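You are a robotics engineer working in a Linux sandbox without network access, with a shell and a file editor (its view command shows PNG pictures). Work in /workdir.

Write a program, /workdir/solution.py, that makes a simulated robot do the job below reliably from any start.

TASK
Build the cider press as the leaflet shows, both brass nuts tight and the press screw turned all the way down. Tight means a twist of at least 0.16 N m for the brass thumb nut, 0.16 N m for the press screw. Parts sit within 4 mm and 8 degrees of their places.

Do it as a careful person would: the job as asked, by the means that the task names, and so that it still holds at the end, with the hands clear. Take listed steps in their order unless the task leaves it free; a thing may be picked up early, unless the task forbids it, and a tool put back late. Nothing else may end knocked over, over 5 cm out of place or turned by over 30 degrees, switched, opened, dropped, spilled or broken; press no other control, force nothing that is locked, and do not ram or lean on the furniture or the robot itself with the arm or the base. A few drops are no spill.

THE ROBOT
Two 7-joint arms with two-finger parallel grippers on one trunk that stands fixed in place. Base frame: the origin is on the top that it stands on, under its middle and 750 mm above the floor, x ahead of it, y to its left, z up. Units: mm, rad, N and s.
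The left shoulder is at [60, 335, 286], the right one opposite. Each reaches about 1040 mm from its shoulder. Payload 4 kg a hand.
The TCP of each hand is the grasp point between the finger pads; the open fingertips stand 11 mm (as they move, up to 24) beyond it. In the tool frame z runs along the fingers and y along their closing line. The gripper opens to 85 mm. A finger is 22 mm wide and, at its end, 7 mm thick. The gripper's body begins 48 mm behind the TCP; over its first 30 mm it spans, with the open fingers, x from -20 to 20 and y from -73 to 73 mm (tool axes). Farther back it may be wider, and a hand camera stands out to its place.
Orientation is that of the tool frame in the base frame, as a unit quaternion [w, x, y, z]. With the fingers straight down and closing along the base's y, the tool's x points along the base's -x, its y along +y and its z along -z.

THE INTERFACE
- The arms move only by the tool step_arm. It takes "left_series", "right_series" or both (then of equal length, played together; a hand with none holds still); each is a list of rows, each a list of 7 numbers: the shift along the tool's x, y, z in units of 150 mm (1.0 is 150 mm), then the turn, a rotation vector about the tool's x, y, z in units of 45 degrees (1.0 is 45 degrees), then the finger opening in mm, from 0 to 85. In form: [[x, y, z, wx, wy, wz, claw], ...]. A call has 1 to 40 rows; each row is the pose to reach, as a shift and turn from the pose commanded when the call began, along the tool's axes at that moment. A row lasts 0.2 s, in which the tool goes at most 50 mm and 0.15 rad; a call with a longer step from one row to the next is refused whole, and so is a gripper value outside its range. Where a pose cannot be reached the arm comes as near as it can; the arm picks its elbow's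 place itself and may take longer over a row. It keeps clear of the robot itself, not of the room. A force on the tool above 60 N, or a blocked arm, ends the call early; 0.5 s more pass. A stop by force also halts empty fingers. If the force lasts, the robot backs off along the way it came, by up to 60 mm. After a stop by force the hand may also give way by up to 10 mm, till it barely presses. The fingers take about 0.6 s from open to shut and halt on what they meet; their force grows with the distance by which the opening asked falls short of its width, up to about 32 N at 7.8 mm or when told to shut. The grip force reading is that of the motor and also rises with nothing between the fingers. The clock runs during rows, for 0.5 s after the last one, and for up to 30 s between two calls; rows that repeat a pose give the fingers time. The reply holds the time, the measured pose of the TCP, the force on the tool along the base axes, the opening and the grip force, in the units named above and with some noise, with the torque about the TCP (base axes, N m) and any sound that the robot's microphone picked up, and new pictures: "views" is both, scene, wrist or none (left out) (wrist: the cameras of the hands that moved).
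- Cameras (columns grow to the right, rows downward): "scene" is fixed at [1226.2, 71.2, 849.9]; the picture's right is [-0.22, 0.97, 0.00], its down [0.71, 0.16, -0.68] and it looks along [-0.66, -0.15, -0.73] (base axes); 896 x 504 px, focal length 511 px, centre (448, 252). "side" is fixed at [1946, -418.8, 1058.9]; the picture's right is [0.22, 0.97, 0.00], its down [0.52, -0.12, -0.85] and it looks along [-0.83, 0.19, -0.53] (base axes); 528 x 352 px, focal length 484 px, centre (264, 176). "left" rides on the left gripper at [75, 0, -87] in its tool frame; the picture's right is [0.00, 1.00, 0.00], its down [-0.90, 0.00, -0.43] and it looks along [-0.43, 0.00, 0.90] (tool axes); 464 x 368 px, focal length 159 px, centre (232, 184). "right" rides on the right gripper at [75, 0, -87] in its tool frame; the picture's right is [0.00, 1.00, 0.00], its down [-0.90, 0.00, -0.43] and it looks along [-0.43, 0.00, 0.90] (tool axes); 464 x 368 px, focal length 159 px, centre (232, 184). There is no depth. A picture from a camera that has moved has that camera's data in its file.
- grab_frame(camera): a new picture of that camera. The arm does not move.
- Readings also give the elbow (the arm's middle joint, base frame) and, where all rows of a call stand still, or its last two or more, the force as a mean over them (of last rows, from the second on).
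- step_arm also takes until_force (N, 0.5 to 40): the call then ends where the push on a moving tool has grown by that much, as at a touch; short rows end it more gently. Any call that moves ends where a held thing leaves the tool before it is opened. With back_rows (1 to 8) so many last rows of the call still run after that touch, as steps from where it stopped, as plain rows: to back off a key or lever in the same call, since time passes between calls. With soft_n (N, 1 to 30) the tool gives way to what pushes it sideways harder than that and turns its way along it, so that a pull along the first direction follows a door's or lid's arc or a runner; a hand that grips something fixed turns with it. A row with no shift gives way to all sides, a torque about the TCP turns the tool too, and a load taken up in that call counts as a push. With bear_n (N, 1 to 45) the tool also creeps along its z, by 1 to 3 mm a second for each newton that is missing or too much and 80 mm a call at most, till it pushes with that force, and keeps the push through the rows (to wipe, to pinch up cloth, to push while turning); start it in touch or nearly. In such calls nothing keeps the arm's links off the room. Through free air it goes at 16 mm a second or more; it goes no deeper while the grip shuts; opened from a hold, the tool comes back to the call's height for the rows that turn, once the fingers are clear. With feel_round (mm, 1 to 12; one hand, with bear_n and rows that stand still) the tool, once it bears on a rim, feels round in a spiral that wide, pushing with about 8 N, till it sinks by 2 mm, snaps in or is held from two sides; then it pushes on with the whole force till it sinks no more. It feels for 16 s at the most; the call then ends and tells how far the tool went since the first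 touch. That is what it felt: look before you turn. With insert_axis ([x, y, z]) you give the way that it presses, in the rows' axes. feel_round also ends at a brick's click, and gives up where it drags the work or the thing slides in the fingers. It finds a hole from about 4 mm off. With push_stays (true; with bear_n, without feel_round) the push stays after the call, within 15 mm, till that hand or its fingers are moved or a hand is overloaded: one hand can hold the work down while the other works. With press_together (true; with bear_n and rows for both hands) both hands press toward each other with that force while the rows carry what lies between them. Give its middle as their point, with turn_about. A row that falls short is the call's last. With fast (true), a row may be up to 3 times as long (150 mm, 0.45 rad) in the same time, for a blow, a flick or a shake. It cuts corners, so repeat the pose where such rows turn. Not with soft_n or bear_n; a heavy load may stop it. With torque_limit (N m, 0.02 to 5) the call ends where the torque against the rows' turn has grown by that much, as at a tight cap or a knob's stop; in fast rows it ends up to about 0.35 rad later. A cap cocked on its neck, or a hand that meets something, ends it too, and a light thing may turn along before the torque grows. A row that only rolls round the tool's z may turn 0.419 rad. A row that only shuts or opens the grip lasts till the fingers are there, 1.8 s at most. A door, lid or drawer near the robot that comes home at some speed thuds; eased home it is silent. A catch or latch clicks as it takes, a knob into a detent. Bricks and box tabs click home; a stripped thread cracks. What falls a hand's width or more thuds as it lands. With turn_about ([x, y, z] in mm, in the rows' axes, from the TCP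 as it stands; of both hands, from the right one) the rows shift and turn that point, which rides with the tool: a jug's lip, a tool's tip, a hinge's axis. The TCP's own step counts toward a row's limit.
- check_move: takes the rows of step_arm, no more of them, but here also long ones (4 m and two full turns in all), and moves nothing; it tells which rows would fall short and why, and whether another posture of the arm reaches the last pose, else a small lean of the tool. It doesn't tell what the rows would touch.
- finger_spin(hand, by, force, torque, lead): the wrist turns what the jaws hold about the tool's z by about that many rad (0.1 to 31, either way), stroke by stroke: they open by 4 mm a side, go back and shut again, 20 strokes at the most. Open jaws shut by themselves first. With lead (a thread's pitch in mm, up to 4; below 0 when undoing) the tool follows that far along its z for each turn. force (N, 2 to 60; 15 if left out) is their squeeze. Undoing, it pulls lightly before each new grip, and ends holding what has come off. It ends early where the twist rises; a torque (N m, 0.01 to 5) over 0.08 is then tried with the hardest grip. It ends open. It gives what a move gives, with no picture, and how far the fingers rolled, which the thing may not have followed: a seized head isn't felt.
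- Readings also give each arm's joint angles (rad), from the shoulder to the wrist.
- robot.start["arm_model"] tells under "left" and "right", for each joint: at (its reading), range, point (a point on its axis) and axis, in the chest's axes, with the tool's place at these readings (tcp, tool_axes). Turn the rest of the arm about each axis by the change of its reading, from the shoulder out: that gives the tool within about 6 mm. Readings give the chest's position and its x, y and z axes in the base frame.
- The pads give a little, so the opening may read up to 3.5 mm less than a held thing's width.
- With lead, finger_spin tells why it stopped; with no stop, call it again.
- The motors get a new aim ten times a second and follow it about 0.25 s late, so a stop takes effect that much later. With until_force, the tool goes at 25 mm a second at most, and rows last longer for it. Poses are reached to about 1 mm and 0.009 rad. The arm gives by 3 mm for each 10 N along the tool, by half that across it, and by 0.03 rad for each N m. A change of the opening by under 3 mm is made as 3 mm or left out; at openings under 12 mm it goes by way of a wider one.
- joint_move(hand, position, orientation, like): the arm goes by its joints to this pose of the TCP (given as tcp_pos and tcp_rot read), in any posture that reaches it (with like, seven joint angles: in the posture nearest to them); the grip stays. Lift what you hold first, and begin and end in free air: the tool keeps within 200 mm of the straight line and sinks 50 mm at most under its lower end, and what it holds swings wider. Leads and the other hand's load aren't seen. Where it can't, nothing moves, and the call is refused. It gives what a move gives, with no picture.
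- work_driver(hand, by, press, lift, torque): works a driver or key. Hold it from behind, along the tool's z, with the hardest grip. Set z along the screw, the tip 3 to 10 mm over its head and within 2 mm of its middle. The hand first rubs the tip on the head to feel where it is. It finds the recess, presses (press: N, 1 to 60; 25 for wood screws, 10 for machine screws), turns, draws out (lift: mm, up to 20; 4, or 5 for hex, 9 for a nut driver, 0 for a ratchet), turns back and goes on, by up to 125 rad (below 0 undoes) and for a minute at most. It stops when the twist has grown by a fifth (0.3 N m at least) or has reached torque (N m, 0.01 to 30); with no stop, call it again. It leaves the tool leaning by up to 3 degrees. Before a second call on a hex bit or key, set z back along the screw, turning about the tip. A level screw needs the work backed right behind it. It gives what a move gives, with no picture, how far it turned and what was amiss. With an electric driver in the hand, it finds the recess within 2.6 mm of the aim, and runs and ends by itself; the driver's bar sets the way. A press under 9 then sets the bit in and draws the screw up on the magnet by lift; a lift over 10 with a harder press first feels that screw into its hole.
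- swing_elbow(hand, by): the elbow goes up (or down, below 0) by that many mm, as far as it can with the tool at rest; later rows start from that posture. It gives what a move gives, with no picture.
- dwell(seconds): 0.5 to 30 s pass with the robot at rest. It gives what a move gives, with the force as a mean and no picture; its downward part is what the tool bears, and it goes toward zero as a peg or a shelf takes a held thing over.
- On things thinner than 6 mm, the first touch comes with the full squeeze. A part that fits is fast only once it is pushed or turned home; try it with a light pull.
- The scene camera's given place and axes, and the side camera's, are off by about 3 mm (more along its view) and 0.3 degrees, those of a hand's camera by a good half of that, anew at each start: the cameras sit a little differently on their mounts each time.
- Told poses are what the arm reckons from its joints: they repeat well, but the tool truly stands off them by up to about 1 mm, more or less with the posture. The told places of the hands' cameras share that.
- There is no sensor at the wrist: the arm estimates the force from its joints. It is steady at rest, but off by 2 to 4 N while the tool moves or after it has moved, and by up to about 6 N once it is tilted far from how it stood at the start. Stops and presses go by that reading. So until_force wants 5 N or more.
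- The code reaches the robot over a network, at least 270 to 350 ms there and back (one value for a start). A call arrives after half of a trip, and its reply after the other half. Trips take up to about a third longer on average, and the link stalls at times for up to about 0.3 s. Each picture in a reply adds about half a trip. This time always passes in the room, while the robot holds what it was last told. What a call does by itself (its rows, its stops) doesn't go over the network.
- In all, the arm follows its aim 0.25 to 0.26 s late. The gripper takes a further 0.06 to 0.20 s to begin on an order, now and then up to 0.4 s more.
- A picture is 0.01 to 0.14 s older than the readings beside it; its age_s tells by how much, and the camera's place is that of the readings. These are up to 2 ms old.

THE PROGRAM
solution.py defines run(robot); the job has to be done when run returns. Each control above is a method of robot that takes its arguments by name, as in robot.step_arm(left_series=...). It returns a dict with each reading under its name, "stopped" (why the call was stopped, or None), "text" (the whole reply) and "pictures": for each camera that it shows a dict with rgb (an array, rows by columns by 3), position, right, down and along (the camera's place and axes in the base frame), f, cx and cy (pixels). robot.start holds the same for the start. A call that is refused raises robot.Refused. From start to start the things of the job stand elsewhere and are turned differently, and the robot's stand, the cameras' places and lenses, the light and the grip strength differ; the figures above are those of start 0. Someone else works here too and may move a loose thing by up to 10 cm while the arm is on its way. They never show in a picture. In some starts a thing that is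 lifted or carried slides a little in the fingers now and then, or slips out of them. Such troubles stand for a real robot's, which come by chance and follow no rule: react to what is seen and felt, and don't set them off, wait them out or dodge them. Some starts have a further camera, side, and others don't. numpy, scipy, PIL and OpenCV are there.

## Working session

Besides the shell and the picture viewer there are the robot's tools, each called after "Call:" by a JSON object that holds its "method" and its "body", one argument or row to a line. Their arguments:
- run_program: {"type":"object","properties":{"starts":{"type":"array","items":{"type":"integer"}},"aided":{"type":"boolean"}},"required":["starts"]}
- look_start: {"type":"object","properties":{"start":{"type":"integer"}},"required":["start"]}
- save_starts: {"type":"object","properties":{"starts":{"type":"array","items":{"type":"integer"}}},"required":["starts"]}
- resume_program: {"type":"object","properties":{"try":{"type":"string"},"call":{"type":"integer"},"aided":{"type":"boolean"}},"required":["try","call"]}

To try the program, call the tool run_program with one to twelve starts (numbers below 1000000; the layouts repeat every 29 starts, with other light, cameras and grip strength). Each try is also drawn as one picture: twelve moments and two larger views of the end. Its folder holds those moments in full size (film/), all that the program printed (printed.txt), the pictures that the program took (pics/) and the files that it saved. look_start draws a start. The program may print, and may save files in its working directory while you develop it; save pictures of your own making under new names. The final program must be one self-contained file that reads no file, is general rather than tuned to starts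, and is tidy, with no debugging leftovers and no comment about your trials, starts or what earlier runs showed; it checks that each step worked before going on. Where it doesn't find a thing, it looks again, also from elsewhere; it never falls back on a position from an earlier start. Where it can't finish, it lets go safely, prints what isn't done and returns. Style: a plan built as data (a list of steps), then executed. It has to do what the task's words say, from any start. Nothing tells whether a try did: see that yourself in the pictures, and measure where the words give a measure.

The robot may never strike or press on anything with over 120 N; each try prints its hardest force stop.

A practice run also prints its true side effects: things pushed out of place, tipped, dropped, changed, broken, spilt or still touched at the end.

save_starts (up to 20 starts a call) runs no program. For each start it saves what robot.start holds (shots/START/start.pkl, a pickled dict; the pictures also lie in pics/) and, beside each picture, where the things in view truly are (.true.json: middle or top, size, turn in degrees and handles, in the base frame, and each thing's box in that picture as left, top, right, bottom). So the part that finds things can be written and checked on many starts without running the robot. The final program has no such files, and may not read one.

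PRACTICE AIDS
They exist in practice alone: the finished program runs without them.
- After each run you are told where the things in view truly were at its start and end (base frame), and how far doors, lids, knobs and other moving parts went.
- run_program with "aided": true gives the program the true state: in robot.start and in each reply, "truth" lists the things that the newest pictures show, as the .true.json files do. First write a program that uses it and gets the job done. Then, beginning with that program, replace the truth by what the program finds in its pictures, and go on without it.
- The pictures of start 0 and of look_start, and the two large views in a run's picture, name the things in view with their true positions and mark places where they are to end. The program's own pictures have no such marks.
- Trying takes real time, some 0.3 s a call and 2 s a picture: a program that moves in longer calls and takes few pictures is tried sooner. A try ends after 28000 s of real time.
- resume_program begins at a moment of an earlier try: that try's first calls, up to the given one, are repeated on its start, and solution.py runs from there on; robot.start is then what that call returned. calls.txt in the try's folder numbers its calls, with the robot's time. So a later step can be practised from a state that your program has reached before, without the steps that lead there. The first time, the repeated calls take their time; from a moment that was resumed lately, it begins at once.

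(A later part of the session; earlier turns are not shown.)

Call:
{"method": "run_program", "body": {
  "starts": [58,62,64,65,67,68]
}}

```text
start 58: the program ran to its end; ended at 1438 s after 417 calls; force stops 0; side effects: cp screw is still touched; picture: runs/023_start58/film.png
truly, at the start (base frame, mm): oak stave middle [283.0, -304.0, 53.0], turned 45.0 degrees; oak stave middle [313.0, -274.0, 53.0], turned 45.0 degrees; oak stave middle [342.0, -245.0, 53.0], turned 45.0 degrees; oak stave middle [372.0, -215.0, 53.0], turned 45.0 degrees; oak stave middle [241.0, -262.0, 53.0], turned 45.0 degrees; oak stave middle [270.0, -232.0, 53.0], turned 45.0 degrees; oak stave middle [300.0, -202.0, 53.0], turned 45.0 degrees; oak stave middle [330.0, -172.0, 53.0], turned 45.0 degrees; oak stave middle [198.0, -219.0, 53.0], turned 45.0 degrees; oak stave middle [228.0, -189.0, 53.0], turned 45.0 degrees; oak stave middle [257.0, -160.0, 53.0], turned 45.0 degrees; oak stave middle [287.0, -130.0, 53.0], turned 45.0 degrees; iron hoop middle [635.0, 235.0, 17.0], turned 45.0 degrees; oak plunger middle [322.0, -60.0, 53.0], turned 45.0 degrees; thrust cap middle [792.0, 101.0, 17.0], turned 62.0 degrees; press beam middle [716.0, 154.0, 18.0], turned 45.0 degrees
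truly, at the end (base frame, mm): oak stave middle [457.0, -35.0, 71.0], turned 60.0 degrees; oak stave middle [438.0, 37.0, 71.0], turned -30.0 degrees; oak stave middle [538.0, 11.0, 71.0], turned -180.0 degrees; oak stave middle [511.0, 56.0, 71.0], turned 60.0 degrees; oak stave middle [432.0, 10.0, 71.0], turned 0.0 degrees; oak stave middle [511.0, -35.0, 71.0], turned 120.0 degrees; oak stave middle [458.0, 57.0, 71.0], turned -60.0 degrees; oak stave middle [530.0, 37.0, 71.0], turned 30.0 degrees; oak stave middle [485.0, -42.0, 71.0], turned 90.0 degrees; oak stave middle [438.0, -16.0, 71.0], turned 30.0 degrees; oak stave middle [530.0, -15.0, 71.0], turned 150.0 degrees; oak stave middle [485.0, 64.0, 71.0], turned 90.0 degrees; iron hoop middle [484.0, 11.0, 100.0], turned 45.0 degrees; oak plunger middle [484.0, 13.0, 86.0], turned -136.0 degrees; thrust cap middle [484.0, 13.0, 128.0], turned 118.0 degrees; press beam middle [484.0, 11.0, 159.0], turned 45.0 degrees
put the screw into the beam: the left arm fell short of its pose
put the screw into the beam: the left arm finds no way home
put the screw into the beam: the left arm finds no way home
put the screw into the beam: the left arm finds no way home
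put the screw into the beam: the left arm finds no way home
put the screw into the beam: the left arm finds no way home
let go: the left arm finds no way home
take the hand away: the left arm finds no way home
Not done: put the screw into the beam; turn the screw down

start 62: the program ran to its end; ended at 1631 s after 379 calls; force stops 0; side effects: none; picture: runs/023_start62/film.png
truly, at the start (base frame, mm): oak stave middle [283.0, -304.0, 53.0], turned 45.0 degrees; oak stave middle [313.0, -274.0, 53.0], turned 45.0 degrees; oak stave middle [342.0, -245.0, 53.0], turned 45.0 degrees; oak stave middle [372.0, -215.0, 53.0], turned 45.0 degrees; oak stave middle [241.0, -262.0, 53.0], turned 45.0 degrees; oak stave middle [270.0, -232.0, 53.0], turned 45.0 degrees; oak stave middle [300.0, -202.0, 53.0], turned 45.0 degrees; oak stave middle [330.0, -172.0, 53.0], turned 45.0 degrees; oak stave middle [198.0, -219.0, 53.0], turned 45.0 degrees; oak stave middle [228.0, -189.0, 53.0], turned 45.0 degrees; oak stave middle [257.0, -160.0, 53.0], turned 45.0 degrees; oak stave middle [287.0, -130.0, 53.0], turned 45.0 degrees; iron hoop middle [635.0, 235.0, 17.0], turned 45.0 degrees; oak plunger middle [322.0, -60.0, 53.0], turned 45.0 degrees; thrust cap middle [677.0, 29.0, 17.0], turned -41.0 degrees; press beam middle [716.0, 154.0, 18.0], turned 45.0 degrees
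truly, at the end (base frame, mm): oak stave middle [457.0, -35.0, 71.0], turned 60.0 degrees; oak stave middle [438.0, 37.0, 71.0], turned -30.0 degrees; oak stave middle [537.0, 11.0, 71.0], turned 180.0 degrees; oak stave middle [510.0, 57.0, 71.0], turned 60.0 degrees; oak stave middle [431.0, 11.0, 71.0], turned 0.0 degrees; oak stave middle [511.0, -35.0, 71.0], turned 120.0 degrees; oak stave middle [458.0, 57.0, 71.0], turned -60.0 degrees; oak stave middle [530.0, 37.0, 71.0], turned 30.0 degrees; oak stave middle [484.0, -43.0, 71.0], turned 90.0 degrees; oak stave middle [438.0, -16.0, 71.0], turned 30.0 degrees; oak stave middle [530.0, -16.0, 71.0], turned 150.0 degrees; oak stave middle [485.0, 63.0, 71.0], turned 90.0 degrees; iron hoop middle [484.0, 11.0, 100.0], turned 45.0 degrees; oak plunger middle [484.0, 11.0, 86.0], turned -96.0 degrees; thrust cap middle [484.0, 10.0, 128.0], turned -27.0 degrees; press beam middle [484.0, 11.0, 159.0], turned 45.0 degrees
put nut 1 on its post: the nut slipped out of the fingers
The press is built.

start 64: the program ran to its end; ended at 1943 s after 492 calls; force stops 0; side effects: none; picture: runs/023_start64/film.png
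truly, at the start (base frame, mm): oak stave middle [283.0, -304.0, 53.0], turned 45.0 degrees; oak stave middle [313.0, -274.0, 53.0], turned 45.0 degrees; oak stave middle [342.0, -245.0, 53.0], turned 45.0 degrees; oak stave middle [372.0, -215.0, 53.0], turned 45.0 degrees; oak stave middle [241.0, -262.0, 53.0], turned 45.0 degrees; oak stave middle [270.0, -232.0, 53.0], turned 45.0 degrees; oak stave middle [300.0, -202.0, 53.0], turned 45.0 degrees; oak stave middle [330.0, -172.0, 53.0], turned 45.0 degrees; oak stave middle [198.0, -219.0, 53.0], turned 45.0 degrees; oak stave middle [228.0, -189.0, 53.0], turned 45.0 degrees; oak stave middle [257.0, -160.0, 53.0], turned 45.0 degrees; oak stave middle [287.0, -130.0, 53.0], turned 45.0 degrees; iron hoop middle [653.0, 252.0, 17.0], turned -124.0 degrees; oak plunger middle [539.0, -176.0, 51.0], turned 134.0 degrees; thrust cap middle [685.0, 5.0, 17.0], turned 2.0 degrees; press beam middle [716.0, 154.0, 18.0], turned 45.0 degrees
truly, at the end (base frame, mm): oak stave middle [458.0, -35.0, 71.0], turned 60.0 degrees; oak stave middle [439.0, 37.0, 71.0], turned -30.0 degrees; oak stave middle [537.0, 11.0, 71.0], turned -180.0 degrees; oak stave middle [511.0, 56.0, 71.0], turned 60.0 degrees; oak stave middle [511.0, -35.0, 71.0], turned 120.0 degrees; oak stave middle [530.0, 37.0, 71.0], turned 30.0 degrees; oak stave middle [485.0, -42.0, 71.0], turned 90.0 degrees; oak stave middle [439.0, -16.0, 71.0], turned 30.0 degrees; oak stave middle [530.0, -16.0, 71.0], turned 150.0 degrees; oak stave middle [485.0, 63.0, 71.0], turned 90.0 degrees; iron hoop middle [484.0, 11.0, 100.0], turned -135.0 degrees; oak plunger middle [484.0, 10.0, 86.0], turned -171.0 degrees; thrust cap middle [484.0,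 10.0, 128.0], turned -13.0 degrees; press beam middle [484.0, 11.0, 159.0], turned 45.0 degrees; brass thumb nut middle [424.0, -50.0, 173.0], turned -42.0 degrees; brass thumb nut middle [545.0, 72.0, 173.0], turned -179.0 degrees
put nut 1 on its post: the nut slipped out of the fingers
put nut 1 on its post: the nut slipped out of the fingers
The press is built.

start 65: the program ran to its end; ended at 1611 s after 395 calls; force stops 0; side effects: none; picture: runs/023_start65/film.png
truly, at the start (base frame, mm): oak stave middle [283.0, -304.0, 53.0], turned 45.0 degrees; oak stave middle [313.0, -274.0, 53.0], turned 45.0 degrees; oak stave middle [342.0, -245.0, 53.0], turned 45.0 degrees; oak stave middle [372.0, -215.0, 53.0], turned 45.0 degrees; oak stave middle [240.0, -262.0, 53.0], turned 45.0 degrees; oak stave middle [270.0, -232.0, 53.0], turned 45.0 degrees; oak stave middle [300.0, -202.0, 53.0], turned 45.0 degrees; oak stave middle [330.0, -173.0, 53.0], turned 45.0 degrees; oak stave middle [198.0, -219.0, 53.0], turned 45.0 degrees; oak stave middle [228.0, -190.0, 53.0], turned 45.0 degrees; oak stave middle [257.0, -160.0, 53.0], turned 45.0 degrees; oak stave middle [287.0, -130.0, 53.0], turned 45.0 degrees; iron hoop middle [635.0, 235.0, 17.0], turned 45.0 degrees; oak plunger middle [322.0, -60.0, 53.0], turned 45.0 degrees; thrust cap middle [743.0, 41.0, 15.0], turned 42.0 degrees; press beam middle [716.0, 154.0, 18.0], turned 45.0 degrees
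truly, at the end (base frame, mm): oak stave middle [457.0, -35.0, 71.0], turned 60.0 degrees; oak stave middle [438.0, 37.0, 71.0], turned -30.0 degrees; oak stave middle [537.0, 10.0, 71.0], turned 180.0 degrees; oak stave middle [511.0, 56.0, 71.0], turned 60.0 degrees; oak stave middle [432.0, 10.0, 71.0], turned 0.0 degrees; oak stave middle [511.0, -35.0, 71.0], turned 120.0 degrees; oak stave middle [530.0, 37.0, 71.0], turned 30.0 degrees; oak stave middle [484.0, -42.0, 71.0], turned 90.0 degrees; oak stave middle [438.0, -15.0, 71.0], turned 30.0 degrees; oak stave middle [530.0, -15.0, 71.0], turned 150.0 degrees; oak stave middle [485.0, 63.0, 71.0], turned 90.0 degrees; iron hoop middle [484.0, 11.0, 100.0], turned 45.0 degrees; oak plunger middle [485.0, 10.0, 86.0], turned 55.0 degrees; thrust cap middle [485.0, 10.0, 128.0], turned 82.0 degrees; press beam middle [484.0, 11.0, 160.0], turned -135.0 degrees; brass thumb nut middle [424.0, -50.0, 173.0], turned -5.0 degrees
put the beam on the posts: the beam is no longer where it was
The press is built.

start 67: the program ran to its end; ended at 1584 s after 371 calls; force stops 0; side effects: none; picture: runs/023_start67/film.png
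truly, at the start (base frame, mm): oak stave middle [283.0, -233.0, 53.0], turned 45.0 degrees; oak stave middle [313.0, -204.0, 53.0], turned 45.0 degrees; oak stave middle [342.0, -174.0, 53.0], turned 45.0 degrees; oak stave middle [372.0, -144.0, 53.0], turned 45.0 degrees; oak stave middle [240.0, -191.0, 53.0], turned 45.0 degrees; oak stave middle [270.0, -161.0, 53.0], turned 45.0 degrees; oak stave middle [300.0, -132.0, 53.0], turned 45.0 degrees; oak stave middle [330.0, -102.0, 53.0], turned 45.0 degrees; oak stave middle [198.0, -148.0, 53.0], turned 45.0 degrees; oak stave middle [228.0, -119.0, 53.0], turned 45.0 degrees; oak stave middle [257.0, -89.0, 53.0], turned 45.0 degrees; oak stave middle [287.0, -59.0, 53.0], turned 45.0 degrees; iron hoop middle [635.0, 305.0, 17.0], turned 45.0 degrees; oak plunger middle [322.0, 11.0, 53.0], turned 45.0 degrees; thrust cap middle [620.0, 8.0, 17.0], turned -81.0 degrees; press beam middle [858.0, 316.0, 9.0], turned 135.0 degrees
truly, at the end (base frame, mm): oak stave middle [458.0, 35.0, 71.0], turned 60.0 degrees; oak stave middle [439.0, 108.0, 71.0], turned -30.0 degrees; oak stave middle [537.0, 81.0, 71.0], turned 180.0 degrees; oak stave middle [510.0, 127.0, 71.0], turned 60.0 degrees; oak stave middle [431.0, 81.0, 71.0], turned 0.0 degrees; oak stave middle [511.0, 35.0, 71.0], turned 120.0 degrees; oak stave middle [458.0, 127.0, 71.0], turned -60.0 degrees; oak stave middle [530.0, 108.0, 71.0], turned 30.0 degrees; oak stave middle [485.0, 29.0, 71.0], turned 90.0 degrees; oak stave middle [438.0, 54.0, 71.0], turned 30.0 degrees; oak stave middle [530.0, 55.0, 71.0], turned 150.0 degrees; oak stave middle [484.0, 134.0, 71.0], turned 90.0 degrees; iron hoop middle [484.0, 82.0, 100.0],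 turned 45.0 degrees; oak plunger middle [485.0, 79.0, 86.0], turned 175.0 degrees; thrust cap middle [485.0, 79.0, 128.0], turned -109.0 degrees; press beam middle [484.0, 81.0, 159.0], turned 45.0 degrees
The press is built.

start 68: the program ran to its end; ended at 1547 s after 366 calls; force stops 0; side effects: none; picture: runs/023_start68/film.png
truly, at the start (base frame, mm): oak stave middle [283.0, -304.0, 53.0], turned 45.0 degrees; oak stave middle [313.0, -274.0, 53.0], turned 45.0 degrees; oak stave middle [342.0, -245.0, 53.0], turned 45.0 degrees; oak stave middle [372.0, -215.0, 53.0], turned 45.0 degrees; oak stave middle [241.0, -262.0, 53.0], turned 45.0 degrees; oak stave middle [270.0, -232.0, 53.0], turned 45.0 degrees; oak stave middle [300.0, -202.0, 53.0], turned 45.0 degrees; oak stave middle [330.0, -172.0, 53.0], turned 45.0 degrees; oak stave middle [198.0, -219.0, 53.0], turned 45.0 degrees; oak stave middle [228.0, -189.0, 53.0], turned 45.0 degrees; oak stave middle [257.0, -160.0, 53.0], turned 45.0 degrees; oak stave middle [287.0, -130.0, 53.0], turned 45.0 degrees; iron hoop middle [635.0, 235.0, 17.0], turned 45.0 degrees; oak plunger middle [322.0, -60.0, 53.0], turned 45.0 degrees; thrust cap middle [787.0, 123.0, 17.0], turned -10.0 degrees; press beam middle [716.0, 154.0, 18.0], turned 45.0 degrees
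truly, at the end (base frame, mm): oak stave middle [458.0, -34.0, 71.0], turned 60.0 degrees; oak stave middle [439.0, 38.0, 71.0], turned -30.0 degrees; oak stave middle [538.0, 10.0, 71.0], turned -180.0 degrees; oak stave middle [511.0, 56.0, 71.0], turned 60.0 degrees; oak stave middle [432.0, 11.0, 71.0], turned 0.0 degrees; oak stave middle [511.0, -35.0, 71.0], turned 120.0 degrees; oak stave middle [458.0, 57.0, 71.0], turned -60.0 degrees; oak stave middle [530.0, 37.0, 71.0], turned 30.0 degrees; oak stave middle [484.0, -42.0, 71.0], turned 90.0 degrees; oak stave middle [438.0, -16.0, 71.0], turned 30.0 degrees; oak stave middle [531.0, -15.0, 71.0], turned 150.0 degrees; oak stave middle [485.0, 63.0, 71.0], turned 90.0 degrees; iron hoop middle [484.0, 11.0, 100.0], turned 45.0 degrees; oak plunger middle [485.0, 9.0, 86.0], turned 65.0 degrees; thrust cap middle [486.0, 9.0, 128.0], turned 77.0 degrees; press beam middle [485.0, 11.0, 159.0], turned 45.0 degrees
The press is built.
```

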